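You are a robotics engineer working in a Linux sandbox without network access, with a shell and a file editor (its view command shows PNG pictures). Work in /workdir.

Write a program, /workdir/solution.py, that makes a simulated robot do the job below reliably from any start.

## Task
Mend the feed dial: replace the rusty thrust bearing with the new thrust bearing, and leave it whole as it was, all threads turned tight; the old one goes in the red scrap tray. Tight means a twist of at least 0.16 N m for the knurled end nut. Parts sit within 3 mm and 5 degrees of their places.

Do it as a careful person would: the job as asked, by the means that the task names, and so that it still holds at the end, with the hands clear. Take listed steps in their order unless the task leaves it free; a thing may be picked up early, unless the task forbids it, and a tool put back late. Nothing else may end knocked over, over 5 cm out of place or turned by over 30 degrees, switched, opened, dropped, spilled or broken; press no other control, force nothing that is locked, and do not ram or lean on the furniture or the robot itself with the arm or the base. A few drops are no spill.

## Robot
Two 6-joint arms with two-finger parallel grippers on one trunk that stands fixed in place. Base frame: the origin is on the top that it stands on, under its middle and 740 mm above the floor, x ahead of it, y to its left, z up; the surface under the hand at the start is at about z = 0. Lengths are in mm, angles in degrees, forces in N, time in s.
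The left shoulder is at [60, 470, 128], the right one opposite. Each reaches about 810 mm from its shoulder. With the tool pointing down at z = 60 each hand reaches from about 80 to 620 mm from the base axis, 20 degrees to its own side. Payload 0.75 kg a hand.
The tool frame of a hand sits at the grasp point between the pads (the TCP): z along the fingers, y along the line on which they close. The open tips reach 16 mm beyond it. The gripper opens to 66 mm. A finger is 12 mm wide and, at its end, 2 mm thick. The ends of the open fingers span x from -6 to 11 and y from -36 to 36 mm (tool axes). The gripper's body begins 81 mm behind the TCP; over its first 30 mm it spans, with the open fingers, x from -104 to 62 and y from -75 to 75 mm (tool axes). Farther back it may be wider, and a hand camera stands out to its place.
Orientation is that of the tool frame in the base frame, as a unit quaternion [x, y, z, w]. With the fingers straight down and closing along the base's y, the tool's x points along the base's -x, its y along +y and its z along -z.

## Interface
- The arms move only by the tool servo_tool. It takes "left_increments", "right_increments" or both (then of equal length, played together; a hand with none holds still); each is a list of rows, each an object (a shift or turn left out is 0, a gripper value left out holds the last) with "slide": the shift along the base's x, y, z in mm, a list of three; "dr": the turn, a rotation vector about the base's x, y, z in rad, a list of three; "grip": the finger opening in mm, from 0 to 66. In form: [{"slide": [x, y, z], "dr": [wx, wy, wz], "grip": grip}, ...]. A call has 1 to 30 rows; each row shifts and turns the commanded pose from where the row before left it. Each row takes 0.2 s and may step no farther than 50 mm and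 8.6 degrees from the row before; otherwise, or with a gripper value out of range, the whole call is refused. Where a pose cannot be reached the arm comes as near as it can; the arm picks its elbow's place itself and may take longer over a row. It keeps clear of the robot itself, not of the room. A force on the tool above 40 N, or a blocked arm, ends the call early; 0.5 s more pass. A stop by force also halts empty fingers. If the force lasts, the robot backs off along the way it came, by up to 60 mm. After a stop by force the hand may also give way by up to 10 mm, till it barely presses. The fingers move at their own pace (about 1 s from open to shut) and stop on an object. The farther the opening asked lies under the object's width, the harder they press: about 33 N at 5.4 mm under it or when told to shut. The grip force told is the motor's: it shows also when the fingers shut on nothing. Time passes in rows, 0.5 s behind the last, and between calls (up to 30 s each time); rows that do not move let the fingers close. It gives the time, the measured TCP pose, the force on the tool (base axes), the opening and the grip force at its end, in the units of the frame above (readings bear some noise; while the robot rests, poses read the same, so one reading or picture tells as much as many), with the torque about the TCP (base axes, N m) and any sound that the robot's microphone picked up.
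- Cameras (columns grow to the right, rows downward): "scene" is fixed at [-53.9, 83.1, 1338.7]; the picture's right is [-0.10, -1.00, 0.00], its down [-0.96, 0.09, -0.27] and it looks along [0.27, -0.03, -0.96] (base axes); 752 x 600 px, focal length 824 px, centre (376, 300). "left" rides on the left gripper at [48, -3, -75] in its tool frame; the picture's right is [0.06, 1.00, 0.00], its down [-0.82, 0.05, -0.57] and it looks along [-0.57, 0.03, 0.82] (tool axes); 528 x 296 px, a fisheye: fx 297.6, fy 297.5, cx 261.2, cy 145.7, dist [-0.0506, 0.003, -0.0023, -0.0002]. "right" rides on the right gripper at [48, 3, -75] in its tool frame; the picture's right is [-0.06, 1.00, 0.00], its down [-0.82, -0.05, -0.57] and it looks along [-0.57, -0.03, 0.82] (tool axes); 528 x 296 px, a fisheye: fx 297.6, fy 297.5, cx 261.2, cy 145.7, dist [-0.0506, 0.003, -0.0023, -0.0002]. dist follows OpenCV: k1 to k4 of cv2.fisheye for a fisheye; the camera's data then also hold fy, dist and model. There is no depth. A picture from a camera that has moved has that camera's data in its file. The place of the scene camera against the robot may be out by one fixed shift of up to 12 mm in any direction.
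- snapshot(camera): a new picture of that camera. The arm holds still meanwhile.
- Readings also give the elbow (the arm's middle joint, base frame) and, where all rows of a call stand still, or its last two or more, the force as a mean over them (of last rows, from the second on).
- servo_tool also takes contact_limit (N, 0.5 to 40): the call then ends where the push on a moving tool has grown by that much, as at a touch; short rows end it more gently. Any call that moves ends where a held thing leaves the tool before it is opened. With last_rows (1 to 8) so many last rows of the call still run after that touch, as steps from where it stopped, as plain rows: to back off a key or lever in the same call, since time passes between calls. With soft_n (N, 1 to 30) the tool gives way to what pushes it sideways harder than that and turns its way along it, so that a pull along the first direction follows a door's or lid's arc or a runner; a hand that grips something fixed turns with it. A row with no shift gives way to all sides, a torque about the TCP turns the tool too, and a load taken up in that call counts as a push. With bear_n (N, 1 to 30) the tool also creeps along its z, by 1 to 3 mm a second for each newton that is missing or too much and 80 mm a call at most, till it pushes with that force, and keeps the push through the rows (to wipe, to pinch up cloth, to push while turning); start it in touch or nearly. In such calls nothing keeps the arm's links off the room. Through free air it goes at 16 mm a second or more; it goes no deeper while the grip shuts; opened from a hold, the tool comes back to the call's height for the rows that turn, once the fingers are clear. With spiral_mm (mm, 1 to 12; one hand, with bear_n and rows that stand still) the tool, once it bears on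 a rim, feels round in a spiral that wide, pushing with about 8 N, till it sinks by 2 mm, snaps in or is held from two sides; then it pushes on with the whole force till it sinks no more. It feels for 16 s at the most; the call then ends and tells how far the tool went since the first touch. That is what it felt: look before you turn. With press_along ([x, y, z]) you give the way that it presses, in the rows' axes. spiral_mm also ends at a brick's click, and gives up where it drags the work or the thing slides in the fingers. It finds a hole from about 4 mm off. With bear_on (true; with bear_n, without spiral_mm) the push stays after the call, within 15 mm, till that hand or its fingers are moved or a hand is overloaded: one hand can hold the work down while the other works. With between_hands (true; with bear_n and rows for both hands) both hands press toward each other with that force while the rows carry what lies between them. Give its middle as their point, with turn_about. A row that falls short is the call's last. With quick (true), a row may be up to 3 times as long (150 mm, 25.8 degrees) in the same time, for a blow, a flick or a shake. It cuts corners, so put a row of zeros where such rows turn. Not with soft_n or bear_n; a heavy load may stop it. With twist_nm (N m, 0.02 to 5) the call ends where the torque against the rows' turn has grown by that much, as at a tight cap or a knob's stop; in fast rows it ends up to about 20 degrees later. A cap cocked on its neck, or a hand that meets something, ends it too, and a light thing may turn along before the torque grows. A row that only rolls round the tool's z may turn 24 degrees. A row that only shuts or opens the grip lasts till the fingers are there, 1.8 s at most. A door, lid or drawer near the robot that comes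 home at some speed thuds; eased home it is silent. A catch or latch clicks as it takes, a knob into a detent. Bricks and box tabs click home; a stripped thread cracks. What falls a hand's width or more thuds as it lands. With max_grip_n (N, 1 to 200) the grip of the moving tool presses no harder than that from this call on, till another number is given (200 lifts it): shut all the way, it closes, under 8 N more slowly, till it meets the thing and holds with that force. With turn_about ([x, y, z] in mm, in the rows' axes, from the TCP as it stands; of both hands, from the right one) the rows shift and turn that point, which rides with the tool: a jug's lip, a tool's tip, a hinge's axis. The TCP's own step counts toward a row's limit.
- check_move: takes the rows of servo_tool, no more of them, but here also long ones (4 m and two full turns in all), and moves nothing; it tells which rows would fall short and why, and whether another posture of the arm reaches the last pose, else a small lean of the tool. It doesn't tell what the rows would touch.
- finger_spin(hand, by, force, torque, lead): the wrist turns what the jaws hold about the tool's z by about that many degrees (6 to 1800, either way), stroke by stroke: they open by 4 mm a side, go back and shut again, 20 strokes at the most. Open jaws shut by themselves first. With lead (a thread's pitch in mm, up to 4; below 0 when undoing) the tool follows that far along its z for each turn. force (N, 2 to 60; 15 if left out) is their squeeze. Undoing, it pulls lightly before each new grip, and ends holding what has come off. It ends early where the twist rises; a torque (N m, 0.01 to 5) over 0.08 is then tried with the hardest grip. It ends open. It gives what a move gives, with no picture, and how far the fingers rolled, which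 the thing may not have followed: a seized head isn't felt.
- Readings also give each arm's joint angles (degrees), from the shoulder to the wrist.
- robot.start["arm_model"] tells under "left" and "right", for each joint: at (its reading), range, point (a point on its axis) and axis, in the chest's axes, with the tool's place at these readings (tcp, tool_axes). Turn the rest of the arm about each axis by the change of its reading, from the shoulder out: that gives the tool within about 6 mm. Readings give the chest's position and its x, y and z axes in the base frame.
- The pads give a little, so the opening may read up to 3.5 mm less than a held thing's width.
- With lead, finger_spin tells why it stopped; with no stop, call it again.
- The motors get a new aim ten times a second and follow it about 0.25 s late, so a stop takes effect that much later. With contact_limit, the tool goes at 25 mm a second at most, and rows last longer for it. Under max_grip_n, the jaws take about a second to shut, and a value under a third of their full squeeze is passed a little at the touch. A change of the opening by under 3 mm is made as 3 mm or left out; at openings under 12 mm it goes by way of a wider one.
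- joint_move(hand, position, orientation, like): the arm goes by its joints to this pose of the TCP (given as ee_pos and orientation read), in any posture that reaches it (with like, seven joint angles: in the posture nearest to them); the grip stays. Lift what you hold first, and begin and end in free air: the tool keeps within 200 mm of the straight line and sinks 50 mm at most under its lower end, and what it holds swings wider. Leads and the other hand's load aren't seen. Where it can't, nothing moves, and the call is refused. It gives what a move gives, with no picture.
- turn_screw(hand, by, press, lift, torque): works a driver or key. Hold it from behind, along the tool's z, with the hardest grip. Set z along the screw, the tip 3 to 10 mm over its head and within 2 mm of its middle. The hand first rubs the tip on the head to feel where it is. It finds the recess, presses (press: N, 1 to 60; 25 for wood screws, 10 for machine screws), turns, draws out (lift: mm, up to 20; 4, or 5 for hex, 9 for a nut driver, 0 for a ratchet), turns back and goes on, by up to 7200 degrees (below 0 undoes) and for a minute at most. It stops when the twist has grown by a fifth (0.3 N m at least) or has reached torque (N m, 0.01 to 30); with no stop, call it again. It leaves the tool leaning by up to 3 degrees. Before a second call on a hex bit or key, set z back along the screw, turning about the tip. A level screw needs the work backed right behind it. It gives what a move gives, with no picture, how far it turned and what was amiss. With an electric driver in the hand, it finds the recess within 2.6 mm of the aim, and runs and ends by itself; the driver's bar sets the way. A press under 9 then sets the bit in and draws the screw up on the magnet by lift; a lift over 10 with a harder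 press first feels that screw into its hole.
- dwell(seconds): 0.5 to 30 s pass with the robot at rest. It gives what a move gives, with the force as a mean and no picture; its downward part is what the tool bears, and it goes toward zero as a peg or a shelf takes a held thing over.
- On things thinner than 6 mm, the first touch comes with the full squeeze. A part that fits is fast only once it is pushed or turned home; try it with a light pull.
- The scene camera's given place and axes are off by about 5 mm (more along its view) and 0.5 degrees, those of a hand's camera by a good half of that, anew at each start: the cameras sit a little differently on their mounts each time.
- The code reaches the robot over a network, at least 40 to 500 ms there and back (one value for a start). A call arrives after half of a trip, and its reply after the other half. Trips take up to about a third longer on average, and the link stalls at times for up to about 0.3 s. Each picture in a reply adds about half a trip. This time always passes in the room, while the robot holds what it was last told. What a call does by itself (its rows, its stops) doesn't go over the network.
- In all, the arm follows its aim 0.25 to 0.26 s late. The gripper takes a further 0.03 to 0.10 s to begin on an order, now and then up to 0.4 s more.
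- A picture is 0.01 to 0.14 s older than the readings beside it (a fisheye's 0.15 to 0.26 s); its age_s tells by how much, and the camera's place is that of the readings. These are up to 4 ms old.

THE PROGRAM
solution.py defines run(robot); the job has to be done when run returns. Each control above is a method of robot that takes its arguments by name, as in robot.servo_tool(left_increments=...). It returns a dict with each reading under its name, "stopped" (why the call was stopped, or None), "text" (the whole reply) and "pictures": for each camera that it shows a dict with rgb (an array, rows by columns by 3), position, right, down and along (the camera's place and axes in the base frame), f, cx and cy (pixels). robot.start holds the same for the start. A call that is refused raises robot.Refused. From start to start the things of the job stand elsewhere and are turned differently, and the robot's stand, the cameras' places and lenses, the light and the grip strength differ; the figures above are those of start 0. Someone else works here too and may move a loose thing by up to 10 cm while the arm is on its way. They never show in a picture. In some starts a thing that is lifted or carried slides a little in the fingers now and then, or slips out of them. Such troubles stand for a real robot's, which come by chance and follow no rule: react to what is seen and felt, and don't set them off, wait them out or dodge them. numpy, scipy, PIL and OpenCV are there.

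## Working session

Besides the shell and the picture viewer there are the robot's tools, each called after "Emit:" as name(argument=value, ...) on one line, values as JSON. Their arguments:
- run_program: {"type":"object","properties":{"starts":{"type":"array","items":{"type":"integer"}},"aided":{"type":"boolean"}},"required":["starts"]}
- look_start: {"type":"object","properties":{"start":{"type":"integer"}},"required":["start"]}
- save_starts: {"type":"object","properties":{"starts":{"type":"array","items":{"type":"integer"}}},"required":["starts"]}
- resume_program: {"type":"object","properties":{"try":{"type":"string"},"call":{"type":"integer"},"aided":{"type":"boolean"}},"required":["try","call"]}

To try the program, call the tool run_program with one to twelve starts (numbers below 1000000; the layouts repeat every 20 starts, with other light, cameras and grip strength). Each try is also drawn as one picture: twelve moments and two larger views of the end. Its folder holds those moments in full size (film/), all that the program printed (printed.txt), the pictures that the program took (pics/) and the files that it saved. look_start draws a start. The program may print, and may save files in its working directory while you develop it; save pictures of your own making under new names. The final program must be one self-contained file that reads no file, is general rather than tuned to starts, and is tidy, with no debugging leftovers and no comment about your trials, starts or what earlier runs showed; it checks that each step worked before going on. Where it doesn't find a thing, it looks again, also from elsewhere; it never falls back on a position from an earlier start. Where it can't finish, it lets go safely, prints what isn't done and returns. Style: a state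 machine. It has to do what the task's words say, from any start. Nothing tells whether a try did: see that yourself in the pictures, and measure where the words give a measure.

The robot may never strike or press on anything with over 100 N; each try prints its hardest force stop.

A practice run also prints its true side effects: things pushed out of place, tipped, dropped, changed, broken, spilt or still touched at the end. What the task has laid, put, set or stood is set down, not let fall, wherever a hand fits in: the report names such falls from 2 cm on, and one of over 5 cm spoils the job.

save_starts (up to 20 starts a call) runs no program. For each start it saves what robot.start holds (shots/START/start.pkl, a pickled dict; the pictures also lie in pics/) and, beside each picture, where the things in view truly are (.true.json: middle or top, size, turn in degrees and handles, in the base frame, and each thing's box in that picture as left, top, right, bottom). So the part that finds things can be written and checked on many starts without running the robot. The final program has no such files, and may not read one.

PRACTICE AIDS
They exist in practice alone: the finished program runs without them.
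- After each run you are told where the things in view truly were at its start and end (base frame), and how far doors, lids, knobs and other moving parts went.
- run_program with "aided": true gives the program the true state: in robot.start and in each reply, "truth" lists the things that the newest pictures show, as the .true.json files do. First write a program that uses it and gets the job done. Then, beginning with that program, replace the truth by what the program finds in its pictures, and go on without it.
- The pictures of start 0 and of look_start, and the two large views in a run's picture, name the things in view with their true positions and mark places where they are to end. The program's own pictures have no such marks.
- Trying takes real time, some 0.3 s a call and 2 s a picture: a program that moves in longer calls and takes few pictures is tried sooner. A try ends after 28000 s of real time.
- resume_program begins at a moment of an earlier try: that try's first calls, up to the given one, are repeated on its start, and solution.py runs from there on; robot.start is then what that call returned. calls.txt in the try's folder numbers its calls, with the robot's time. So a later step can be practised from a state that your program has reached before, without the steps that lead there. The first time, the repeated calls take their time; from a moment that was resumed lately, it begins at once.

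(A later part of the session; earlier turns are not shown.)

```bash
cd /workdir; cat src/55_belief.py src/60_arm.py
```

```text
Sight = namedtuple("Sight", "pose share count picture slopes doubt weight information")


class Belief:
    """One Kalman filter for where the hands, the scene camera and the dial truly are.

    An arm's state: six joint offsets, the give of each joint under weight, a shift of
    its foot, and a small twist of the fingers against the wrist.
    """

    SPANS = {"left": slice(0, 21), "right": slice(21, 42), "scene": slice(42, 48), "dial": slice(48, 51)}

    def __init__(self):
        arm = np.r_[np.radians([1, 1.2, 1.5, 3, 3, 3, 0, 0.15, 0.2, 0.5, 0.5, 0]), 5, 5, 4,
                    0.5, 0.4, 0.5, np.radians([0.25, 0.25, 0.25])]
        drift = np.r_[np.radians([0.02, 0.02, 0.02, 0.05, 0.05, 0.05]), np.zeros(6), 0.2, 0.2, 0.2, np.zeros(6)]
        self.state = np.zeros(51)
        self.doubt = np.diag(np.r_[arm, arm, 8, 8, 10, np.radians([0.5, 0.5, 0.5]), 20, 20, np.radians(10)] ** 2)
        self.drift = np.diag(np.r_[drift, drift, np.zeros(9)] ** 2)

    def __getitem__(self, name):
        return self.state[self.SPANS[name]]

    def placed(self, name, slopes):
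        """Slopes against one span of the state, as slopes against all of it."""
        full = np.zeros((6, len(self.state)))
        full[:, self.SPANS[name]] = slopes
        return full

    @property
    def dial(self):
        x, y, yaw = self["dial"]
        return upright((x, y, 0), np.degrees(yaw))

    def sight(self, picture, shape, guess, own, screens=(), on_dial=False):
        """Fit a shape near a guess; `own` is the doubt of the thing's pose itself."""
        carried = lever(guess[:3, 3] - picture.pose[:3, 3])
        slopes = -carried @ picture.slopes + on_dial * self.placed("dial", np.eye(6)[:, [0, 1, 5]])
        doubt = slopes @ self.doubt @ slopes.T + own + carried @ spread(0.3, 0.12) @ carried.T
        fit = seek_shape(picture, shape, guess, doubt, screens)
        weight = np.linalg.solve(doubt, gap(fit.pose, guess))
        return Sight(nudged(guess, own @ weight), fit.share, fit.count, picture, slopes, doubt, weight, fit.information)

    def learn(self, sight):
        """Take in what a sight tells, and correct its picture's pose."""
        cross = self.doubt @ sight.slopes.T
        change = cross @ sight.weight
        noise = np.linalg.inv(0.5 * sight.information + 1e-6 * np.eye(6))
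        self.state = self.state + change
        self.doubt = self.doubt - cross @ np.linalg.solve(sight.doubt + noise, cross.T) + self.drift
        sight.picture.pose = nudged(sight.picture.pose, sight.picture.slopes @ change)

    def scene_picture(self, data):
        picture = Picture(data)
        picture.pose, picture.slopes = nudged(picture.told, self["scene"]), self.placed("scene", np.eye(6))
        return picture


class Setback(Exception):
    """A step has not worked; the job goes on from what is known of the parts."""


class Arm:
    """One arm with its hand and camera. All poses given to it and by it are true poses."""

    CRUISE = 205.0
    FRICTION = np.radians([0.06, 0.65, 0.25, 0.1, 0.15, 0.08])

    def __init__(self, robot, side, belief):
        self.robot, self.side, self.belief = robot, side, belief
        start = robot.start
        chest = frame(start["chest position"], Rotation.from_matrix(np.transpose(start["chest axes"])).as_matrix())
        self.chain = Chain(start["arm_model"][side], chest)
        self.sense = np.zeros(6)
        self.aim = None
        self.load = None
        self.calibrated = False
        self.outward = np.sign(self.chain.shoulder[1])
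        self.take(start)
        picture = Picture(start["pictures"][side])
        self.told_mount = self.mount = inverse(self.read) @ picture.told
        self.find_mount(picture)

    # -- where the hand is --------------------------------------------------
    def take(self, reply):
        side = self.side
        self.read = frame(reply[f"{side}_ee_pos"], Rotation.from_quat(reply[f"{side}_orientation"]).as_matrix())
        self.angles = self.chain.solve(self.read, np.radians(reply[f"{side}_joint angles"])[JOINTS])
        self.width = reply[f"{side}_width"]
        self.push = reply[f"{side}_force"][2]
        self.twist = -reply[f"{side}_wrist_torque"][2]

    def bend(self, angles):
        errors = self.belief[self.side]
        return errors[:6] + errors[6:12] * self.chain.weight_torques(angles)

    @property
    def pose(self):
        errors = self.belief[self.side]
        wrist = self.chain.forward(self.angles + self.bend(self.angles))[0]
        return shifted(wrist, errors[12:15]) @ nudged(np.eye(4), errors[15:])

    @property
    def yaw(self):
        return yaw_and_lean(self.pose)[0]

    def winding(self, pose):
        """How far the wrist is rolled from its middle at a pose, anticlockwise from above."""
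        return wrap(yaw_and_lean(pose)[0] - self.chain.heading(pose[:3, 3]))

    def wrist_for(self, pose):
        errors = self.belief[self.side]
        return shifted(pose @ inverse(nudged(np.eye(4), errors[15:])), -errors[12:15])

    def reaches(self, pose, spare=6.0):
        return self.chain.reaches(self.wrist_for(pose), spare)

    def underside(self, pose, width):
        """Points under the hand and the forearm at a pose."""
        joints = self.chain.forward(self.chain.solve(self.wrist_for(pose)))[1]
        return np.vstack([carry(pose, hand_underside(width)), np.linspace(joints[2], joints[4], 40) - 40 * EZ])

    def drawn_in(self, pose):
        """The pose, drawn toward the shoulder as far as it takes to reach it."""
        inward = unit((self.chain.shoulder - pose[:3, 3]) * (1, 1, 0))
        for _ in range(200):
            if self.chain.slack(self.wrist_for(pose)) >= 10:
                break
            pose = shifted(pose, 2 * inward)
        return pose

    # -- the camera ---------------------------------------------------------
    def find_mount(self, picture):
        """Find how the camera sits on the hand from where it sees the open fingers."""
        picture.pose = self.told_mount
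        fit = seek_shape(picture, finger_edges(self.width), frame((1.5, 0, 0)), spread(2.2, 0.25))
        self.mount_share = fit.share
        self.mount = inverse(fit.pose) @ self.told_mount

    def look(self):
        """A picture with the fingers and their load blanked out; the load is measured first."""
        picture = Picture(self.robot.snapshot(camera=self.side)["pictures"][self.side])
        self.angles = self.chain.solve(picture.told @ inverse(self.told_mount), self.angles)
        tool, jacobian = self.pose, self.chain.jacobian(self.angles + self.bend(self.angles))
        slopes = np.hstack([jacobian, jacobian * self.chain.weight_torques(self.angles),
                            np.eye(6)[:, :3], np.kron(np.eye(2), tool[:3, :3])])
        picture.pose = tool @ self.mount
        picture.slopes = self.belief.placed(self.side, lever(picture.pose[:3, 3] - tool[:3, 3]) @ slopes)
        for hull in finger_hulls(self.width):
            picture.hide(carry(tool, hull))
        if self.load:
            self.measure_load(picture)
        return picture

    def measure_load(self, picture):
        part, tool = self.load, self.pose
        axes = np.kron(np.eye(2), tool[:3, :3])
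        doubt = axes @ spread((2, 0.5, 2), (1, 4, 2)) @ axes.T
        fit = seek_shape(picture, part.shape, tool @ part.in_hand, doubt)
        if fit.share > 0.4:
            part.in_hand = inverse(tool) @ fit.pose
        for x, y, radius, foot, top in part.shape.solids:
            rim = (x, y, 0) + (radius + 1) * circle(10)
            picture.hide(carry(tool @ part.in_hand, np.vstack([rim + foot * EZ, rim + top * EZ])))

    # -- moving -------------------------------------------------------------
    def play(self, rows, **settings):
        """Run rows; False if the robot ended them early."""
        for first in range(0, len(rows), 30):
            batch = rows[first:first + 30]
            reply = self.robot.servo_tool(**{f"{self.side}_increments": batch}, **settings)
            self.take(reply)
            early = bool(reply["stopped"]) or "out of reach" in reply["text"]
            if early:
                self.sense, self.aim = np.zeros(6), None
            elif self.aim is not None:
                for row in batch:
                    self.aim = rotation(row.get("dr", np.zeros(3))) @ self.aim
            if self.load and not self.load.fills(self.width):
                part, self.load = self.load, None
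                part.where = Where.LOST
                raise Setback(f"the {part.name} has slipped out of the fingers")
            if early:
                return False
        return True

    def path(self, goals, step):
        """Joint readings along straight lines through the goals."""
        path, pose = [self.angles], self.pose
        for goal in goals:
            ends = []
            for end in (pose, goal):
                yaw, lean = yaw_and_lean(end)
                ends.append(np.r_[end[:3, 3], self.chain.unwound(yaw, end[:3, 3]), lean])
            way = ends[1] - ends[0]
            count = int(np.ceil(max(1, norm(way[:3]) / step, (abs(way[3]) + np.degrees(norm(way[4:]))) / 7.5)))
            for at in np.linspace(*ends, count + 1)[1:]:
                angles = self.chain.solve(self.wrist_for(hand_pose(at[:3], at[3], at[4:])), path[-1])
                path.append(angles - self.bend(angles - self.bend(angles)))
            pose = goal

    def rows(self, path):
        """Rows along a path; where a joint turns back, they first take up its friction."""
        rows, lead, pose = [], np.zeros(6), self.chain.forward(path[0])[0]
        for before, after in zip(path, path[1:]):
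            sense = np.where(abs(after - before) > np.radians(0.06), np.sign(after - before), self.sense)
            lead, self.sense = lead + (sense - self.sense) * self.FRICTION, sense
            twist = gap(self.chain.forward(after + lead)[0], pose)
            count = int(np.ceil(max(1, norm(twist[:3]) / 48, np.degrees(norm(twist[3:])) / 8.4)))
            rows += [{"slide": (twist[:3] / count).tolist(), "dr": (twist[3:] / count).tolist()}] * count
            pose = nudged(pose, twist)
        return rows

    def move(self, *goals, step=30, **settings):
        return self.play(self.rows(self.path(goals, step)), **settings)

    def over(self, pose, height=CRUISE):
        return self.drawn_in(shifted(pose, EZ * max(0, height - pose[2, 3])))

    def travel(self, goal):
        """Go to a pose by way of a height that clears the dial."""
        if not (self.move(self.over(self.pose), self.over(goal)) and self.move(self.drawn_in(goal), step=20)):
            raise Setback(f"the {self.side} arm was stopped on its way")

    def rest(self):
        place = np.array([230, 430 * self.outward, 320])
        if norm(self.pose[:3, 3] - place) > 50:
            self.travel(hand_pose(place, -40 * self.outward))

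    def settle(self, goal, within=0.6, tries=6):
        """Correct what the soft joints fall short by."""
        for _ in range(tries):
            miss = gap(goal, self.pose)
            if max(norm(miss[:2]), abs(miss[2]) / 2, 0.7 * np.degrees(norm(miss[3:]))) < within:
                return True
            self.move(nudged(self.pose, 0.4 * miss), nudged(self.pose, 0.8 * miss))
        return False

    def creep(self, goal, stride, play=0.0):
        """Go straight up or down in short calls; False where something bars the way.

        Sideways errors within `play` are left alone, so as not to fight a guide.
        """
        way = np.sign(goal[2, 3] - self.pose[2, 3])
        for _ in range(40):
            miss = gap(goal, self.pose)
            if way * miss[2] < 1.0:
                return True
            miss[:2] *= max(0.0, 1 - play / max(norm(miss[:2]), 1e-6))
            miss[2] = np.clip(miss[2], -stride, stride)
            miss[3:] *= 0.5
            if not self.move(nudged(self.pose, miss), step=4) or not -19 < self.push < 13:
                break
        return False

    def relax(self, push=0.0):
        """Ease off till the hand presses down with about this force."""
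        self.play([{"slide": [0, 0, float(np.clip(0.22 * (self.push - push), -12, 12))]}])
        self.sense[1:3] = 0

    def grip(self, width):
        self.play([{"grip": float(np.clip(width, 0, 66))}])

    def seize(self, part, pose):
        """Shut the fingers on a part that stands at a pose."""
        self.grip(0)
        if not part.fills(self.width):
            self.grip(part.opening)
            raise Setback(f"the fingers did not close on the {part.name}")
        part.in_hand = inverse(self.pose) @ pose
        part.in_hand[1, 3] = 0
        self.load, part.where = part, Where.HAND

    def release(self, where):
        """Let the load go where it stands, and tell its pose."""
        part, self.load = self.load, None
        pose, part.where = self.pose @ part.in_hand, where
        if self.push > 8:
            self.relax(3)
        self.grip(min(part.opening, self.width + 11))
        return upright(pose[:3, 3], yaw_of(pose))

    def roll(self, degrees, step, sink=0.0, **settings):
        """Turn the last joint alone, clockwise as seen from above."""
        if self.aim is None:
            self.take(self.robot.joint_move(hand=self.side, position=self.read[:3, 3].tolist(),
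                                            orientation=Rotation.from_matrix(self.read[:3, :3]).as_quat().tolist()))
            self.aim = self.read[:3, 2]
        count = int(np.ceil(abs(degrees) / step))
        self.sense[5] = 0
        row = {"dr": (self.aim * np.radians(degrees / count)).tolist(), "slide": (self.aim * sink / count).tolist()}
        return self.play([row] * count, **settings)
```

```bash
cd /workdir; cat src/70_table.py src/75_bench.py
```

```text
# ---------------------------------------------------------------------------
# The table: where it is bare, how high things stand on it, and the tray
# ---------------------------------------------------------------------------
class Table:
    MIDDLE = np.array([320.0, 0.0])
    CELL = 4.0
    POST = Shape(solids=[(0, 0, 45, 0, 60), (0, 0, 32, 0, 600)])

    def __init__(self):
        self.places = self.MIDDLE + square_grid(440, self.CELL)
        self.free = np.zeros(self.places.shape[:2], bool)

    def within(self, middle, radius):
        return norm(self.places - middle[:2], axis=2) <= radius

    def inside(self, pose, half_sides):
        return np.all(abs((self.places - pose[:2, 3]) @ pose[:2, :2]) <= half_sides, axis=2)

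    def bare(self, picture):
        """The cells in which a picture shows the table's own colour, and all that it shows."""
        colours, shown = picture.top_view(self.places, 0.0)
        sample = shown & (self.free if (shown & self.free).sum() > 100 else self.within((250, 0), 200))
        if not sample.any():
            return sample, shown
        usual = np.median(colours[sample], axis=0)
        like = (norm(tint(colours) - tint(usual), axis=2) < 0.08) & (colours.sum(2) > 0.35 * usual.sum())
        return shown & like, shown

    def add(self, picture):
        bare = self.bare(picture)[0].astype(np.uint8)
        self.free |= cv2.morphologyEx(cv2.medianBlur(bare, 3), cv2.MORPH_OPEN, np.ones((3, 3))) > 0

    def clearance(self, blocked):
        return self.CELL * cv2.distanceTransform((~blocked).astype(np.uint8), cv2.DIST_L2, 5)

    def relief(self, things):
        """Heights from (cells, height) of known things; all else may rise steeply from its rim."""
        known, heights = self.free.copy(), np.zeros(self.free.shape, np.float32)
        for cells, height in things:
            known |= cells
            heights = np.maximum(heights, cells * np.float32(height))
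        return np.maximum(heights, np.minimum(2.75 * self.clearance(known), 270))

    def columns(self, shape, pose):
        return [(self.within(np.array([x, y]), radius + 2), top) for x, y, radius, _, top in shape.at(pose).solids]

    def crowding(self, heights):
        """A measure of how near some points come to the things on the table."""
        layers = []
        for margin, weight in ((4, 10.0), (12, 1.0), (24, 0.1)):
            size = 2 * int(margin / self.CELL) + 1
            kernel = cv2.getStructuringElement(cv2.MORPH_ELLIPSE, (size, size))
            layers.append((cv2.dilate(heights + np.float32(margin) * (heights > 0), kernel), weight))

        def measure(points):
            columns, rows = np.clip(np.rint((points[:, :2] - self.places[0, 0]) / self.CELL),
                                    0, len(heights) - 1).astype(int).T
            return sum(weight * np.sum(points[:, 2] < layer[rows, columns]) for layer, weight in layers)
        return measure


TRAY_SIDES = np.array([130.0, 100.0])
TRAY_FLOOR, TRAY_RIM = 4.0, 25.0


def find_tray(picture):
    """The pose of a red rectangle of the tray's size, or None."""
    cell = 2.0
    places = Table.MIDDLE + square_grid(440, cell)
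    colours, shown = picture.top_view(places, 0.7 * TRAY_RIM)
    red = cv2.morphologyEx((is_red(colours) & shown).astype(np.uint8), cv2.MORPH_OPEN, np.ones((3, 3)))
    for contour in cv2.findContours(red, cv2.RETR_EXTERNAL, cv2.CHAIN_APPROX_SIMPLE)[0]:
        middle, sides, yaw = cv2.minAreaRect(contour)
        if np.all(abs(cell * np.sort(sides)[::-1] - TRAY_SIDES) < 18):
            return upright((*(places[0, 0] + cell * np.array(middle)), 0), yaw + 90 * (sides[0] < sides[1]))
    return None


# ---------------------------------------------------------------------------
# The bench: finding the things on it, and choosing where the hands go
# ---------------------------------------------------------------------------
class Bench:
    GOOD = 0.5

    def __init__(self, robot):
        self.robot, self.belief, self.table = robot, Belief(), Table()
        self.arms = [Arm(robot, side, self.belief) for side in ("left", "right")]
        self.old = Part("rusty bearing", BEARING, Finish.RUST, 70, (2.5, 9.5))
        self.new = Part("new bearing", BEARING, Finish.STEEL, 70, (2.5, 9.5))
        self.drum = Part("drum", DRUM, Finish.STEEL, 82, (2.5, 14), keeps_yaw=True)
        self.ring = Part("lock ring", RING, Finish.BLACK, 104, (2.5, 9.5), keeps_yaw=True)
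        self.crank = Part("crank", CRANK, Finish.STEEL, 116, (2.5, 11), keeps_yaw=True)
        self.nut = Part("end nut", NUT, Finish.BRASS, 135, (0, 13))
        self.parts = [self.old, self.new, self.drum, self.ring, self.crank, self.nut]
        self.new.where = Where.LOST
        self.tray = None

    @property
    def stack(self):
        return [part for part in self.parts if part.where is Where.SPINDLE]

    def pose_of(self, part):
        return self.belief.dial @ part.on_dial if part.where is Where.SPINDLE else part.on_table

    # -- looking ------------------------------------------------------------
    def overviews(self):
        """Pictures of the whole table, from one place after another."""
        for arm in self.arms:
            arm.rest()
        yield self.belief.scene_picture(self.robot.snapshot(camera="scene")["pictures"]["scene"])
        for arm in sorted(self.arms, key=lambda arm: not arm.calibrated):
            for x, y, yaw in ((150, 190, 35), (170, 330, 10), (300, 300, 100), (150, 120, 0)):
                arm.travel(hand_pose((x, y * arm.outward, 320), -yaw * arm.outward))
                yield arm.look()
            arm.rest()

    def use(self, arm):
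        """Clear the way for an arm, and make sure that its errors are known."""
        for other in self.arms:
            if other is not arm:
                other.rest()
        if not arm.calibrated:
            self.calibrate(arm)
        return arm

    def dial_view(self, arm, turn, back=70):
        """A hand pose from which the dial is in view, some degrees off the arm's heading."""
        middle = self.belief.dial[:3, 3]
        yaw = arm.chain.heading(middle) + turn
        place = arm.drawn_in(hand_pose(carry(upright(middle, yaw), (-back, 0, arm.CRUISE + 5)), yaw))[:3, 3]
        facing = np.degrees(np.arctan2(middle[1] - place[1], middle[0] - place[0]))
        return arm.drawn_in(hand_pose(place, facing + np.clip(wrap(yaw - facing), -20, 20)))

    def calibrate(self, arm):
        seen = 0
        for turn, back in ((10, 85), (-55, 75), (80, 65), (-20, 110), (45, 110), (10, 50)):
            arm.travel(self.dial_view(arm, turn, back))
            seen += self.sight_dial(arm.look(), whole=True)
            if seen == 3:
                arm.calibrated = True
                return
        raise Setback(f"the {arm.side} camera does not make out the dial")

    def dial_shape(self):
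        return sum((part.shape.at(part.on_dial) for part in self.stack if part.round), BASE)

    def screens(self, parts):
        return [(part.shape, self.pose_of(part)) for part in parts]

    def sight_dial(self, picture, whole=False):
        """Learn from the dial in a hand's picture, and measure the crank if it is on."""
        shape = self.dial_shape() if whole else BASE
        screens = self.screens(part for part in self.stack if not (whole and part.round))
        sight = self.belief.sight(picture, shape, self.belief.dial, spread(0.02, 0.01), screens, on_dial=True)
        if sight.share < self.GOOD or sight.count < 40:
            return False
        self.belief.learn(sight)
        self.table.add(picture)
        if self.crank in self.stack:
            self.sight_on_dial(picture, self.crank)
        return True

    def sight_on_dial(self, picture, part, rise=1.0):
        """Measure the height and yaw of a part on the spindle."""
        dial = self.belief.dial
        screens = [(BASE, dial)] + self.screens(other for other in self.stack if other is not part)
        doubt = spread((0.4, 0.4, rise), (0.3, 0.3, 0.01 if part.round else 4))
        sight = self.belief.sight(picture, part.shape, dial @ part.on_dial, doubt, screens, on_dial=True)
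        if sight.share < self.GOOD or sight.count < 25:
            return False
        self.belief.learn(sight)
        seen = inverse(dial) @ sight.pose
        part.on_dial = upright(seen[2, 3] * EZ, yaw_of(seen))
        return True

    def sight_lying(self, picture, part, guess, off, turn):
        """The sight of a part that stands near a guess, or None."""
        doubt = spread((off, off, 0.2), (0.2, 0.2, 0.01 if part.round else turn))
        sight = self.belief.sight(picture, part.shape, guess, doubt)
        return sight if sight.share > self.GOOD and sight.count > 15 else None

    def sight_on_table(self, picture, part, off):
        sight = self.sight_lying(picture, part, part.on_table, off, 4)
        if sight:
            self.belief.learn(sight)
            part.on_table = upright((*sight.pose[:2, 3], part.on_table[2, 3]), yaw_of(sight.pose))
        return sight is not None

    # -- finding ------------------------------------------------------------
    def find_dial(self, picture):
        shape, doubt = self.dial_shape(), spread((4, 4, 0.01), (0.01, 0.01, 8))
        guesses = likely_poses(picture, shape, Table.MIDDLE, 330, range(-90, 90, 12))
        best = max((self.belief.sight(picture, shape, guess, doubt) for guess in guesses), key=lambda s: s.share)
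        if best.share < 0.62:
            return False
        self.belief["dial"][:] = (*best.pose[:2, 3], np.radians(yaw_of(best.pose)))
        sight = self.belief.sight(picture, shape, self.belief.dial, spread(0.02, 0.01), on_dial=True)
        self.belief.learn(sight)
        return self.find_crank(picture)

    def find_crank(self, picture):
        """Find which way the crank points on the spindle."""
        dial, crank = self.belief.dial, self.crank
        screens = self.screens(part for part in self.stack if part is not crank)
        best = max((self.belief.sight(picture, CRANK, dial @ upright(crank.seat[:3, 3], yaw),
                                      spread(0.4, (0.3, 0.3, 6)), screens, on_dial=True)
                    for yaw in range(0, 360, 12)), key=lambda sight: sight.share)
        crank.on_dial = upright(crank.seat[:3, 3], yaw_of(inverse(dial) @ best.pose))
        return best.share > 0.4

    def find_part(self, picture, part):
        """Look all over the table for a part whose place is not known."""
        taken = [self.belief.dial] + [other.on_table for other in self.parts if other.where is Where.TABLE]
        bare = self.table.bare(picture)
        sights = []
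        for guess in likely_poses(picture, part.shape, Table.MIDDLE, 380, (0,) if part.round else range(0, 360, 10), count=12):
            if min(norm(guess[:2, 3] - pose[:2, 3]) for pose in taken) < 20:
                continue
            around = self.table.within(guess[:3, 3], part.span + 30) & ~self.table.within(guess[:3, 3], part.span + 8)
            if (bare[0] & around).sum() < 0.4 * max((bare[1] & around).sum(), 10):
                continue
            sight = self.sight_lying(picture, part, guess, 3, 6)
            if sight and part.has_its_finish(picture, sight.pose):
                sights.append(sight)
        if sights:
            pose = max(sights, key=lambda sight: sight.share).pose
            part.on_table, part.where = upright((*pose[:2, 3], 0), yaw_of(pose)), Where.TABLE
        return bool(sights)

    # -- planning -----------------------------------------------------------
    def relief(self, target=None):
        """The heights on the table, leaving out what stands at the target itself."""
        table, dial = self.table, self.belief.dial
        standing = [(dial, BASE), (np.eye(4), table.POST)]
        standing += [(self.pose_of(part), part.shape) for part in self.parts if part.where in (Where.SPINDLE, Where.TABLE)]
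        things = [(table.inside(dial, (47, 62)), 18)]
        if self.tray is not None:
            whole = table.inside(self.tray, TRAY_SIDES / 2 + 4)
            things += [(whole, TRAY_FLOOR), (whole & ~table.inside(self.tray, TRAY_SIDES / 2 - 8), TRAY_RIM)]
        for pose, shape in standing:
            counts = target is None or norm(pose[:2, 3] - target[:2, 3]) > 10
            things += [(cells, height * counts) for cells, height in table.columns(shape, pose)]
        return table.relief(things)

    def awkwardness(self, arm, poses, width, target=None):
        """A cost for each of some hand poses; infinite where the arm does not reach it."""
        crowding = self.table.crowding(self.relief(target))
        return np.array([crowding(arm.underside(pose, width)) + abs(arm.winding(pose)) / 90 + 0.3 * lean_of(pose)
                         + max(0.0, 20 - arm.chain.slack(arm.wrist_for(pose))) / 3
                         if arm.reaches(pose) else np.inf for pose in poses])

    def parking_places(self, part, arm, taker):
        """Bare places where one arm can put a part down and the taker can fetch it."""
        places = self.table.places
        room = self.table.clearance(self.relief() > 0)
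        from_dial = norm(places - self.belief.dial[:2, 3], axis=2)
        reach = {each: norm(places - each.chain.shoulder[:2], axis=2) for each in self.arms}
        shared = np.maximum(*reach.values()) < 590
        usable = (room > part.span + 18) & (from_dial > 120 + part.span) & (reach[arm] > 300) & (places[..., 0] > 90)
        usable &= np.maximum(reach[arm], reach[taker]) < 570
        cost = from_dial + 0.5 * np.maximum(reach[arm], reach[taker]) - 3 * np.minimum(room, part.span + 50)
        cost += 150 * (shared & (arm is taker))
        places = places.reshape(-1, 2)
        return places[best_apart(np.where(usable, -cost, -np.inf).ravel(), places, 5, 30)]
```

```bash
cd /workdir; cat src/80_job.py; cat dev/harness.py dev/lib.py dev/sum.py dev/tr.sh; cat solution.py
```

```text
# ---------------------------------------------------------------------------
# The job, as a state machine
# ---------------------------------------------------------------------------
class State(Enum):
    SURVEY = auto()
    CHOOSE = auto()
    SEARCH = auto()
    UNSCREW = auto()
    PULL_OFF = auto()
    PICK_UP = auto()
    PARK = auto()
    SCRAP = auto()
    PUT_ON = auto()
    TIGHTEN = auto()
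    INSPECT = auto()
    RECOVER = auto()
    GIVE_UP = auto()
    DONE = auto()


class Job:
    STROKE = 300.0
    TWIST = 0.22

    def __init__(self, robot):
        self.bench = Bench(robot)
        self.worker = self.arm = self.part = None
        self.tight = False
        self.visits = Counter()

    def run(self, state=State.SURVEY):
        while state is not State.DONE:
            try:
                state = self.enter(state)
            except (Setback, self.bench.robot.Refused) as trouble:
                print(f"{state.name}: {trouble}")
                state = {State.GIVE_UP: State.DONE, State.RECOVER: State.CHOOSE}.get(state, State.RECOVER)

    def enter(self, state):
        self.visits[state, self.part] += 1
        if self.visits[state, self.part] > (40 if state is State.CHOOSE else 8):
            state = State.GIVE_UP
        return getattr(self, state.name.lower())()

    # -- deciding -----------------------------------------------------------
    def survey(self):
        """Find the dial, choose the arm that works on it, and map the table."""
        bench = self.bench
        if not any(bench.find_dial(picture) for picture in bench.overviews()):
            raise Setback("the dial is not to be seen")
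        top = bench.belief.dial @ bench.nut.seat @ bench.nut.grasp(0)
        self.arm = bench.use(max(bench.arms, key=lambda arm: arm.chain.slack(top)))
        self.worker, bench.crank.seat = self.arm, upright(bench.crank.seat[:3, 3], yaw_of(bench.crank.on_dial))
        return State.SEARCH

    def search(self):
        """Look for whatever is missing, from one place after another."""
        bench = self.bench
        for count, picture in enumerate(bench.overviews()):
            bench.table.add(picture)
            if bench.tray is None:
                bench.tray = find_tray(picture)
            lost = [part for part in bench.parts if part.where is Where.LOST and not bench.find_part(picture, part)]
            if not lost and bench.tray is not None:
                return State.CHOOSE
        raise Setback("not found: " + ", ".join([part.name for part in lost] + ["tray"] * (bench.tray is None)))

    def choose(self):
        """The next step follows from where the parts are."""
        bench = self.bench
        if self.worker is None:
            return State.SURVEY
        if self.arm.load:
            self.part = self.arm.load
            if self.part is not self.due() or self.arm is not self.taker(self.part) or bench.tray is None:
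                return State.PARK
            return State.SCRAP if self.part is bench.old else State.PUT_ON
        if bench.tray is None or any(part.where is Where.LOST for part in bench.parts):
            return State.SEARCH
        if bench.old in bench.stack:
            self.part = bench.stack[-1]
            return State.UNSCREW if self.part is bench.nut else State.PULL_OFF
        self.part = self.due()
        if self.part:
            return State.PICK_UP
        return State.INSPECT if self.tight else State.TIGHTEN

    def due(self):
        """The part that is next to go to its final place, once the spindle is bare."""
        bench = self.bench
        if bench.old.where is not Where.TRAY:
            return None if bench.old in bench.stack else bench.old
        return next((part for part in bench.parts[1:] if part not in bench.stack), None)

    def taker(self, part):
        """The arm that can bring a part to its final place."""
        bench = self.bench
        if part is not bench.old or bench.tray is None:
            return self.worker
        pose = bench.tray @ part.grasp(0)
        return max(bench.arms, key=lambda arm: min(arm.chain.slack(pose), 15 + (arm is self.worker)))

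    def cheapest(self, options, costs):
        if not np.isfinite(costs).any():
            raise Setback(f"no way to handle the {self.part.name} is within reach")
        return options[int(np.argmin(costs))]

    def placing(self, places, yaws):
        """The pose for the load, among some places and yaws, that is the easiest to bring it to."""
        arm, part = self.arm, self.part
        poses = [upright(place, yaw) for place in places for yaw in yaws]
        hands = [pose @ inverse(part.in_hand) for pose in poses]
        costs = self.bench.awkwardness(arm, hands, part.opening, poses[0])
        return self.cheapest(poses, costs + np.arange(len(poses)) // len(yaws))

    # -- the nut --------------------------------------------------------------
    def approach(self, grasp):
        """Bring the open fingers round the top part of the stack."""
        bench, arm, part = self.bench, self.arm, self.part
        arm.travel(bench.dial_view(arm, arm.winding(bench.pose_of(part) @ grasp)))
        picture = arm.look()
        if not (bench.sight_dial(picture) and bench.sight_on_dial(picture, part, 2.0)):
            raise Setback(f"the {part.name} is not seen on the spindle")
        goal = bench.pose_of(part) @ grasp
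        above = shifted(goal, EZ * max(25, SPINDLE_TOP + 22 - goal[2, 3]))
        arm.grip(min(part.opening, 38) if part is bench.nut else part.opening)
        arm.travel(above)
        arm.settle(above, 1.2)
        if not arm.creep(goal, 15):
            raise Setback(f"the fingers do not get round the {part.name}")
        arm.settle(goal)

    def take_nut(self, winding):
        """Let go of the nut, wind the wrist back, measure the nut's height and grip it anew."""
        bench, arm, nut = self.bench, self.arm, self.bench.nut
        arm.grip(2 * nut.radius + 8)
        arm.roll(arm.winding(arm.pose) - winding, 24)
        bench.sight_on_dial(arm.look(), nut, 1.5)
        nut.on_dial = frame(nut.on_dial[:3, 3])
        arm.settle(bench.pose_of(nut) @ nut.grasp(arm.yaw - yaw_of(bench.belief.dial)), 0.9)
        arm.grip(0)
        if not nut.fills(arm.width):
            raise Setback("the fingers did not close on the nut")
        return nut.on_dial[2, 3] - nut.seat[2, 3]

    def unscrew(self):
        bench, nut = self.bench, self.bench.nut
        arm = self.arm = bench.use(self.worker)
        self.approach(nut.grasp(arm.chain.heading(bench.belief.dial[:3, 3]) - yaw_of(bench.belief.dial)))
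        lead = PITCH * self.STROKE / 360
        for stroke in range(24):
            rise = self.take_nut(-self.STROKE / 2)
            held = arm.pose
            arm.roll(-self.STROKE, 15, -lead)
            if rise + lead > THREAD_LENGTH - 0.5 or stroke % 4 == 3 and stroke > 8:
                held = arm.pose
                if arm.creep(shifted(held, 9 * EZ), 4):
                    arm.seize(nut, shifted(bench.pose_of(nut), arm.pose[:3, 3] - held[:3, 3] + lead * EZ))
                    return self.lift_off()
                arm.relax()
        raise Setback("the nut does not come off")

    def tighten(self):
        bench, nut = self.bench, self.bench.nut
        arm, self.part = bench.use(self.worker), nut
        if norm(arm.pose[:3, 3] - bench.pose_of(nut)[:3, 3]) > 30:
            self.approach(nut.grasp(arm.chain.heading(bench.belief.dial[:3, 3]) - yaw_of(bench.belief.dial)))
        for _ in range(20):
            rise = self.take_nut(self.STROKE / 2)
            if not arm.roll(self.STROKE, 15, PITCH * self.STROKE / 360, twist_nm=self.TWIST):
                self.tight = rise < 2
                arm.grip(2 * nut.radius + 8)
                arm.creep(shifted(arm.pose, 25 * EZ), 15)
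                return State.CHOOSE
        raise Setback("the nut does not get tight")

    # -- carrying the parts -----------------------------------------------------
    def lift_off(self):
        """Draw the load up the spindle till it is clear of it."""
        arm = self.arm
        foot = (arm.pose @ self.part.in_hand)[2, 3]
        if not arm.creep(shifted(arm.pose, EZ * (SPINDLE_TOP + 8 - foot)), 12, play=0.5):
            raise Setback(f"the {self.part.name} sticks on the spindle")
        return State.CHOOSE

    def pull_off(self):
        bench, part = self.bench, self.part
        arm = self.arm = bench.use(self.worker)
        pose, grasps = bench.pose_of(part), part.grasps()
        self.approach(self.cheapest(grasps, bench.awkwardness(arm, [pose @ grasp for grasp in grasps], part.opening, pose)))
        arm.seize(part, bench.pose_of(part))
        return self.lift_off()

    def pick_up(self):
        bench, part = self.bench, self.part
        taker = self.taker(part)
        options, costs = [], []
        for arm in bench.arms:
            grasps = part.grasps((0, 10, -10, 20, -20))
            cost = bench.awkwardness(arm, [part.on_table @ grasp for grasp in grasps], part.opening, part.on_table)
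            if part.keeps_yaw and arm is taker:
                seat = bench.belief.dial @ part.seat
                cost += bench.awkwardness(arm, [seat @ grasp for grasp in grasps], part.opening, seat)
            options += [(arm, grasp) for grasp in grasps]
            costs += list(cost + 15 * (arm is not taker))
        arm, grasp = self.cheapest(options, costs)
        self.arm = bench.use(arm)
        arm.grip(part.opening)
        arm.travel(shifted(part.on_table @ grasp, 50 * EZ))
        for height, off in ((22, 6), (0, 2), (0, 1)):
            if not bench.sight_on_table(arm.look(), part, off):
                part.where = Where.LOST
                raise Setback(f"the {part.name} is not where it was")
            goal = shifted(part.on_table @ grasp, height * EZ)
            if not arm.creep(goal, 15):
                raise Setback(f"the fingers do not get round the {part.name}")
            arm.settle(goal, 1.0)
        arm.seize(part, part.on_table)
        bench.table.free |= bench.table.within(part.on_table[:3, 3], part.span + 8)
        arm.move(arm.drawn_in(shifted(arm.pose, 30 * EZ)), step=10)
        return State.CHOOSE

    def set_down(self, pose, where):
        """Lower the load to a pose, let it go, and see where it stands."""
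        bench, arm, part = self.bench, self.arm, self.part
        above = shifted(pose @ inverse(part.in_hand), 25 * EZ)
        arm.move(above, step=10)
        arm.settle(above, 2)
        arm.creep(pose @ inverse(part.in_hand), 8, play=2)
        if (arm.pose @ part.in_hand)[2, 3] > pose[2, 3] + 5:
            bench.table.free &= ~bench.table.within(pose[:3, 3], 40)
            raise Setback(f"something is in the way under the {part.name}")
        left = arm.release(where)
        part.on_table = upright((*left[:2, 3], pose[2, 3]), yaw_of(left))
        arm.move(arm.drawn_in(shifted(arm.pose, 45 * EZ)), step=10)
        if not bench.sight_on_table(arm.look(), part, 3):
            part.where = Where.LOST
            raise Setback(f"the {part.name} is not where it was put")
        return State.CHOOSE

    def park(self):
        bench, arm, part = self.bench, self.arm, self.part
        places = [(*place, 0) for place in bench.parking_places(part, arm, self.taker(part))]
        if not places:
            raise Setback(f"there is no room for the {part.name}")
        pose = self.placing(places, range(0, 360, 20))
        arm.travel(shifted(pose @ inverse(part.in_hand), 60 * EZ))
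        arm.look()
        return self.set_down(pose, Where.TABLE)

    def scrap(self):
        bench, arm, part = self.bench, self.arm, self.part
        pose = self.placing([(*bench.tray[:2, 3], TRAY_FLOOR)], range(0, 360, 15))
        arm.travel(shifted(pose @ inverse(part.in_hand), 60 * EZ))
        colours = colours_round(arm.look(), pose, 36)
        if len(colours) < 6 or not np.all(is_red(colours) | (tint(colours)[:, 0] > -0.03)):
            bench.tray = None
            raise Setback("the tray is not where it was")
        return self.set_down(pose, Where.TRAY)

    def put_on(self):
        bench, arm, part = self.bench, self.arm, self.part
        seat = bench.belief.dial @ part.seat
        yaw = yaw_of(self.placing([seat[:3, 3]], [yaw_of(seat)] if part.keeps_yaw else range(0, 360, 15)))

        def hand_at(level, aside=(0, 0, 0)):
            return upright(bench.belief.dial[:3, 3] + level * EZ + aside, yaw) @ inverse(part.in_hand)

        seen = 0
        for side in (45, -45):
            hand = hand_at(SPINDLE_TOP)
            arm.travel(arm.over(shifted(hand, side * hand[:3, 1])))
            seen += bench.sight_dial(arm.look())
        if not seen:
            raise Setback("the spindle is not seen")
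        arm.travel(hand_at(SPINDLE_TOP + 14))
        arm.settle(hand_at(SPINDLE_TOP + 10), 1.0)
        arm.look()
        arm.settle(hand_at(SPINDLE_TOP + 4), 0.4)
        level = seat[2, 3] + THREAD_LENGTH * (part is bench.nut)
        for stage, stride, play in ((137, 4, 0), (127, 4, 0.3), (level - 0.5, 10, 0.6)):
            if stage > level - 1:
                arm.creep(hand_at(stage), stride, play)
        foot = (arm.pose @ part.in_hand)[2, 3]
        if foot > level + 3:
            raise Setback(f"the {part.name} does not go down the spindle")
        part.on_dial = upright(level * EZ, yaw_of(inverse(bench.belief.dial) @ arm.release(Where.SPINDLE)))
        if part is bench.nut:
            return State.CHOOSE
        arm.creep(shifted(arm.pose, EZ * (SPINDLE_TOP + 22 - arm.pose[2, 3])), 25)
        if not bench.sight_on_dial(arm.look(), part, 2.0) or abs(part.on_dial[2, 3] - level) > 2.5:
            raise Setback(f"the {part.name} is not seen on its seat")
        return State.CHOOSE

    # -- ending ---------------------------------------------------------------
    def inspect(self):
        for arm in self.bench.arms:
            arm.rest()
        return State.DONE

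    def recover(self):
        """Rise clear of everything before the next try."""
        if self.arm:
            self.arm.creep(shifted(self.arm.pose, EZ * (SPINDLE_TOP + 30 - self.arm.pose[2, 3])), 20)
        return State.CHOOSE

    def give_up(self):
        print("Not done")
        return State.DONE


def run(robot):
    Job(robot).run()
"""dev only: tracing, pickling for resume"""
import sys,time; sys.path.insert(0,'/workdir/dev')
import lib
from lib import *
D=lambda g:np.r_[g[:3],np.degrees(g[3:])]
def notes(r): return [t for t in r['text'].split('\n') if t.strip() and not t.startswith(('left_','right_','chest','clock')) and 'allow a turn' not in t]
class Rec:
    def __init__(s,robot,n=0): s.r=robot; s.start=robot.start; s.Refused=robot.Refused; s.n=n; s.last=robot.start; s.truth=robot.start.get('truth',[]); s.out=open('trace.txt','w')
    def __getattr__(s,n):
        f=getattr(s.r,n)
        def g(**k):
            r=f(**k); s.n+=1; s.last={**s.last,**r}
            if n=='snapshot': s.truth=r.get('truth',[])
            elif notes(r) or r['stopped']: T('   note',r['stopped'],[x[:160] for x in notes(r)])
            return r
        return g
R=None
def T(*a): print(f'#{R.n}',*a,file=R.out,flush=True)
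class P(pickle.Pickler):
    def persistent_id(s,o): return 'robot' if isinstance(o,Rec) else None
class U(pickle.Unpickler):
    def persistent_load(s,p): return R
def tr(name):
    key={'rusty bearing':'rusty','new bearing':'new thr','drum':'drum','lock ring':'lock ring','crank':'crank','end nut':'end nut'}[name]
    for t in R.truth:
        if key in t['name'] and 'centre' in t: return (t['centre'],t['yaw'],t['tilt'])
def wrapm(cls,name,after):
    f=getattr(cls,name)
    def g(self,*a,**k):
        r=f(self,*a,**k); after(self,r,*a,**k); return r
    setattr(cls,name,g)
def hook():
    SH={id(v):k for k,v in vars(lib).items() if isinstance(v,Shape)}
    def learn(b,r,s): T('   learn share %.2f n %d'%(s.share,s.count),'innov',D(s.doubt@s.weight))
    wrapm(Belief,'learn',learn)
    def sight(b,s,pic,shape,guess,*a,**k):
        if s.share<.55 and pic.dist is not None and 'find_' not in sys._getframe(2).f_code.co_qualname+sys._getframe(3).f_code.co_qualname: T('   POOR',SH.get(id(shape),'whole'),'%.2f n %d'%(s.share,s.count),D(s.doubt@s.weight))
    wrapm(Belief,'sight',sight)
    def ml(a,r,p):
        q=a.pose@a.load.in_hand; T('   load',a.load.name,'in hand',a.load.in_hand[:3,3],'tilt',np.degrees(a.load.in_hand[:2,2]),'at',q[:3,3],'yaw %.1f'%yaw_of(q),'true',tr(a.load.name))
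    wrapm(Arm,'measure_load',ml)
    def play(a,r,rows,**k):
        s=np.sum([x.get('slide',[0,0,0]) for x in rows],0); d=np.degrees(np.sum([x.get('dr',[0,0,0]) for x in rows],0)); L=R.last
        T(' ',a.side[0],sys._getframe(2).f_code.co_name,sys._getframe(3).f_code.co_name,len(rows),s.round(1),'rz %.0f'%d[2],'->',a.pose[:3,3].round(1),'yaw %.0f lean %.1f'%(a.yaw,lean_of(a.pose)),'F',L[a.side+'_force'],'tw %.2f w %.1f'%(a.twist,a.width),k or '')
    wrapm(Arm,'play',play)
    wrapm(Bench,'sight_on_dial',lambda b,r,p,part,*a:T('   on dial',part.name,r,'z %.1f yaw %.1f'%(part.on_dial[2,3],yaw_of(part.on_dial)),tr(part.name)))
    wrapm(Bench,'sight_on_table',lambda b,r,p,part,*a:T('   on table',part.name,r,part.on_table[:3,3],'%.1f'%yaw_of(part.on_table),tr(part.name)))
    wrapm(Bench,'find_part',lambda b,r,p,part,*a:T('   find',part.name,r,part.on_table[:3,3] if r else '',tr(part.name)))
    wrapm(Bench,'calibrate',lambda b,r,a:T('   calibrated',a.side,'dial',b.belief['dial'],'mount %.2f'%getattr(a,'mount_share',-1),tr('end nut')))
    enter=Job.enter
    def e(job,state):
        if state is not State.CHOOSE:
            T('====',state.name,job.part and job.part.name,'t',R.last['clock'])
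            with open(f'job_{R.n:04d}.pkl','wb') as f: P(f).dump((job,state))
            if job.stop and job.stop(job,state): return State.DONE
        try: return enter(job,state)
        except Exception as x: T('!!!!',repr(x)); raise
    Job.enter=e; Job.stop=None
for c in list(vars(lib).values()):
    if isinstance(c,type) and c.__module__=='builtins' and c.__name__ in vars(lib): c.__module__='lib'
def go(robot,run=None,call=0,stop=None):
    global R
    R=Rec(robot,call); hook(); Job.stop=staticmethod(stop) if stop else None
    if run is None: job,state=Job(R),State.SURVEY
    else:
        job,state=U(open(f'/workdir/runs/{run}/job_{call:04d}.pkl','rb')).load()
    t=time.process_time(); job.run(state); print('calls',R.n,'clock',R.last['clock'],'cpu %.0f'%(time.process_time()-t))
    return job
def load(run,call=None):
    fs=sorted(glob.glob(f'/workdir/runs/{run}/job_*.pkl')); f=[x for x in fs if call is None or int(x[-8:-4])<=call][-1]
    return U(open(f,'rb')).load()[0]
def data(run,call):
    snaps=[int(l.split()[0]) for l in open(f'/workdir/runs/{run}/calls.txt') if 'snapshot' in l]
    fs=[f for f in sorted(glob.glob(f'/workdir/runs/{run}/pics/*.png'),key=lambda f:int(f.split('/')[-1].split('_')[0])) if '/000_' not in f]
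    f=fs[snaps.index(call)+len(fs)-len(snaps)]; d=json.load(open(f[:-3]+'json')); d['rgb']=cv2.imread(f)[...,::-1].copy(); d['side']=f.split('_')[-1][:-4]; return d
class Replay:
    def __init__(s,d): s.d=d
    def snapshot(s,camera): return {'pictures':{camera:s.d}}
def relook(job,d):
    a=[a for a in job.bench.arms if a.side==d['side']][0]; a.robot=Replay(d); p=Picture(d)
    a.angles=a.chain.solve(p.told@inverse(a.told_mount)); return a
def calls(run,pat): return [int(l.split()[0][1:]) for l in open(f'/workdir/runs/{run}/trace.txt') if pat in l]
import glob,pickle,sys,os,json
for f in sorted(glob.glob('/workdir/src/*.py')): exec(compile(open(f).read(),f,'exec'))
np.set_printoptions(precision=2,suppress=True,linewidth=170)
def draw(pic,items,scale=2,crop=None,text=''):
    im=cv2.resize(np.clip(pic.rgb,0,255).astype(np.uint8),None,fx=scale,fy=scale,interpolation=cv2.INTER_CUBIC)
    for px,col in items:
        for u,v in px: cv2.circle(im,(int(((u+.5)*scale-.5)*16),int(((v+.5)*scale-.5)*16)),10,col,-1,cv2.LINE_AA,4)
    if crop is not None:
        im=cv2.getRectSubPix(im,(int(crop[2]*scale),int(crop[3]*scale)),(float(crop[0]*scale),float(crop[1]*scale)))
    cv2.putText(im,text,(3,12),0,.45,(255,255,0))
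    return im
def sheet(ims,cols,out='/workdir/pics/a.png'):
    ims=list(ims)
    while len(ims)%cols: ims.append(0*ims[0])
    cv2.imwrite(out,np.vstack([np.hstack(ims[i:i+cols]) for i in range(0,len(ims),cols)])[...,::-1])
def readpose(r,h): return frame(r[h+'_ee_pos'],Rotation.from_quat(r[h+'_orientation']).as_matrix())
import sys,glob,re
for f in sorted(glob.glob(f'/workdir/runs/{sys.argv[1]}_start*/trace.txt')):
    L=open(f).read().split('\n'); print('##',f.split('/')[-2],'poor',sum('POOR' in l for l in L), ' '.join(l.split()[0]+':'+l.split()[2][:4]+'.'+l.split()[3][:3] for l in L if '====' in l) if len(sys.argv)>2 else '')
    for i,l in enumerate(L):
        if '!!!!' in l or 'note' in l and 'torque grew' not in l: print('  ',l[:170])
    print('   tw',[re.search(r'tw (\S+)',L[i+1]).group(1) for i,l in enumerate(L) if 'torque grew' in l])
#!/bin/bash
# tr.sh RUN from to [grep -v pattern]
awk -v a=$2 -v b=$3 '{n=substr($1,2)+0} n>=a&&n<=b' /workdir/runs/$1/trace.txt | grep -v "${4:-learn share}" | sed -e 's/  */ /g' -e 's/\[ /[/g' -e 's/ \]/]/g' -e 's/ rz -\?0 / /' -e 's/ move / /' | cut -c1-${W:-150}
import sys; sys.path.insert(0,'/workdir/dev')
import harness
def run(robot):
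    harness.go(robot)
```

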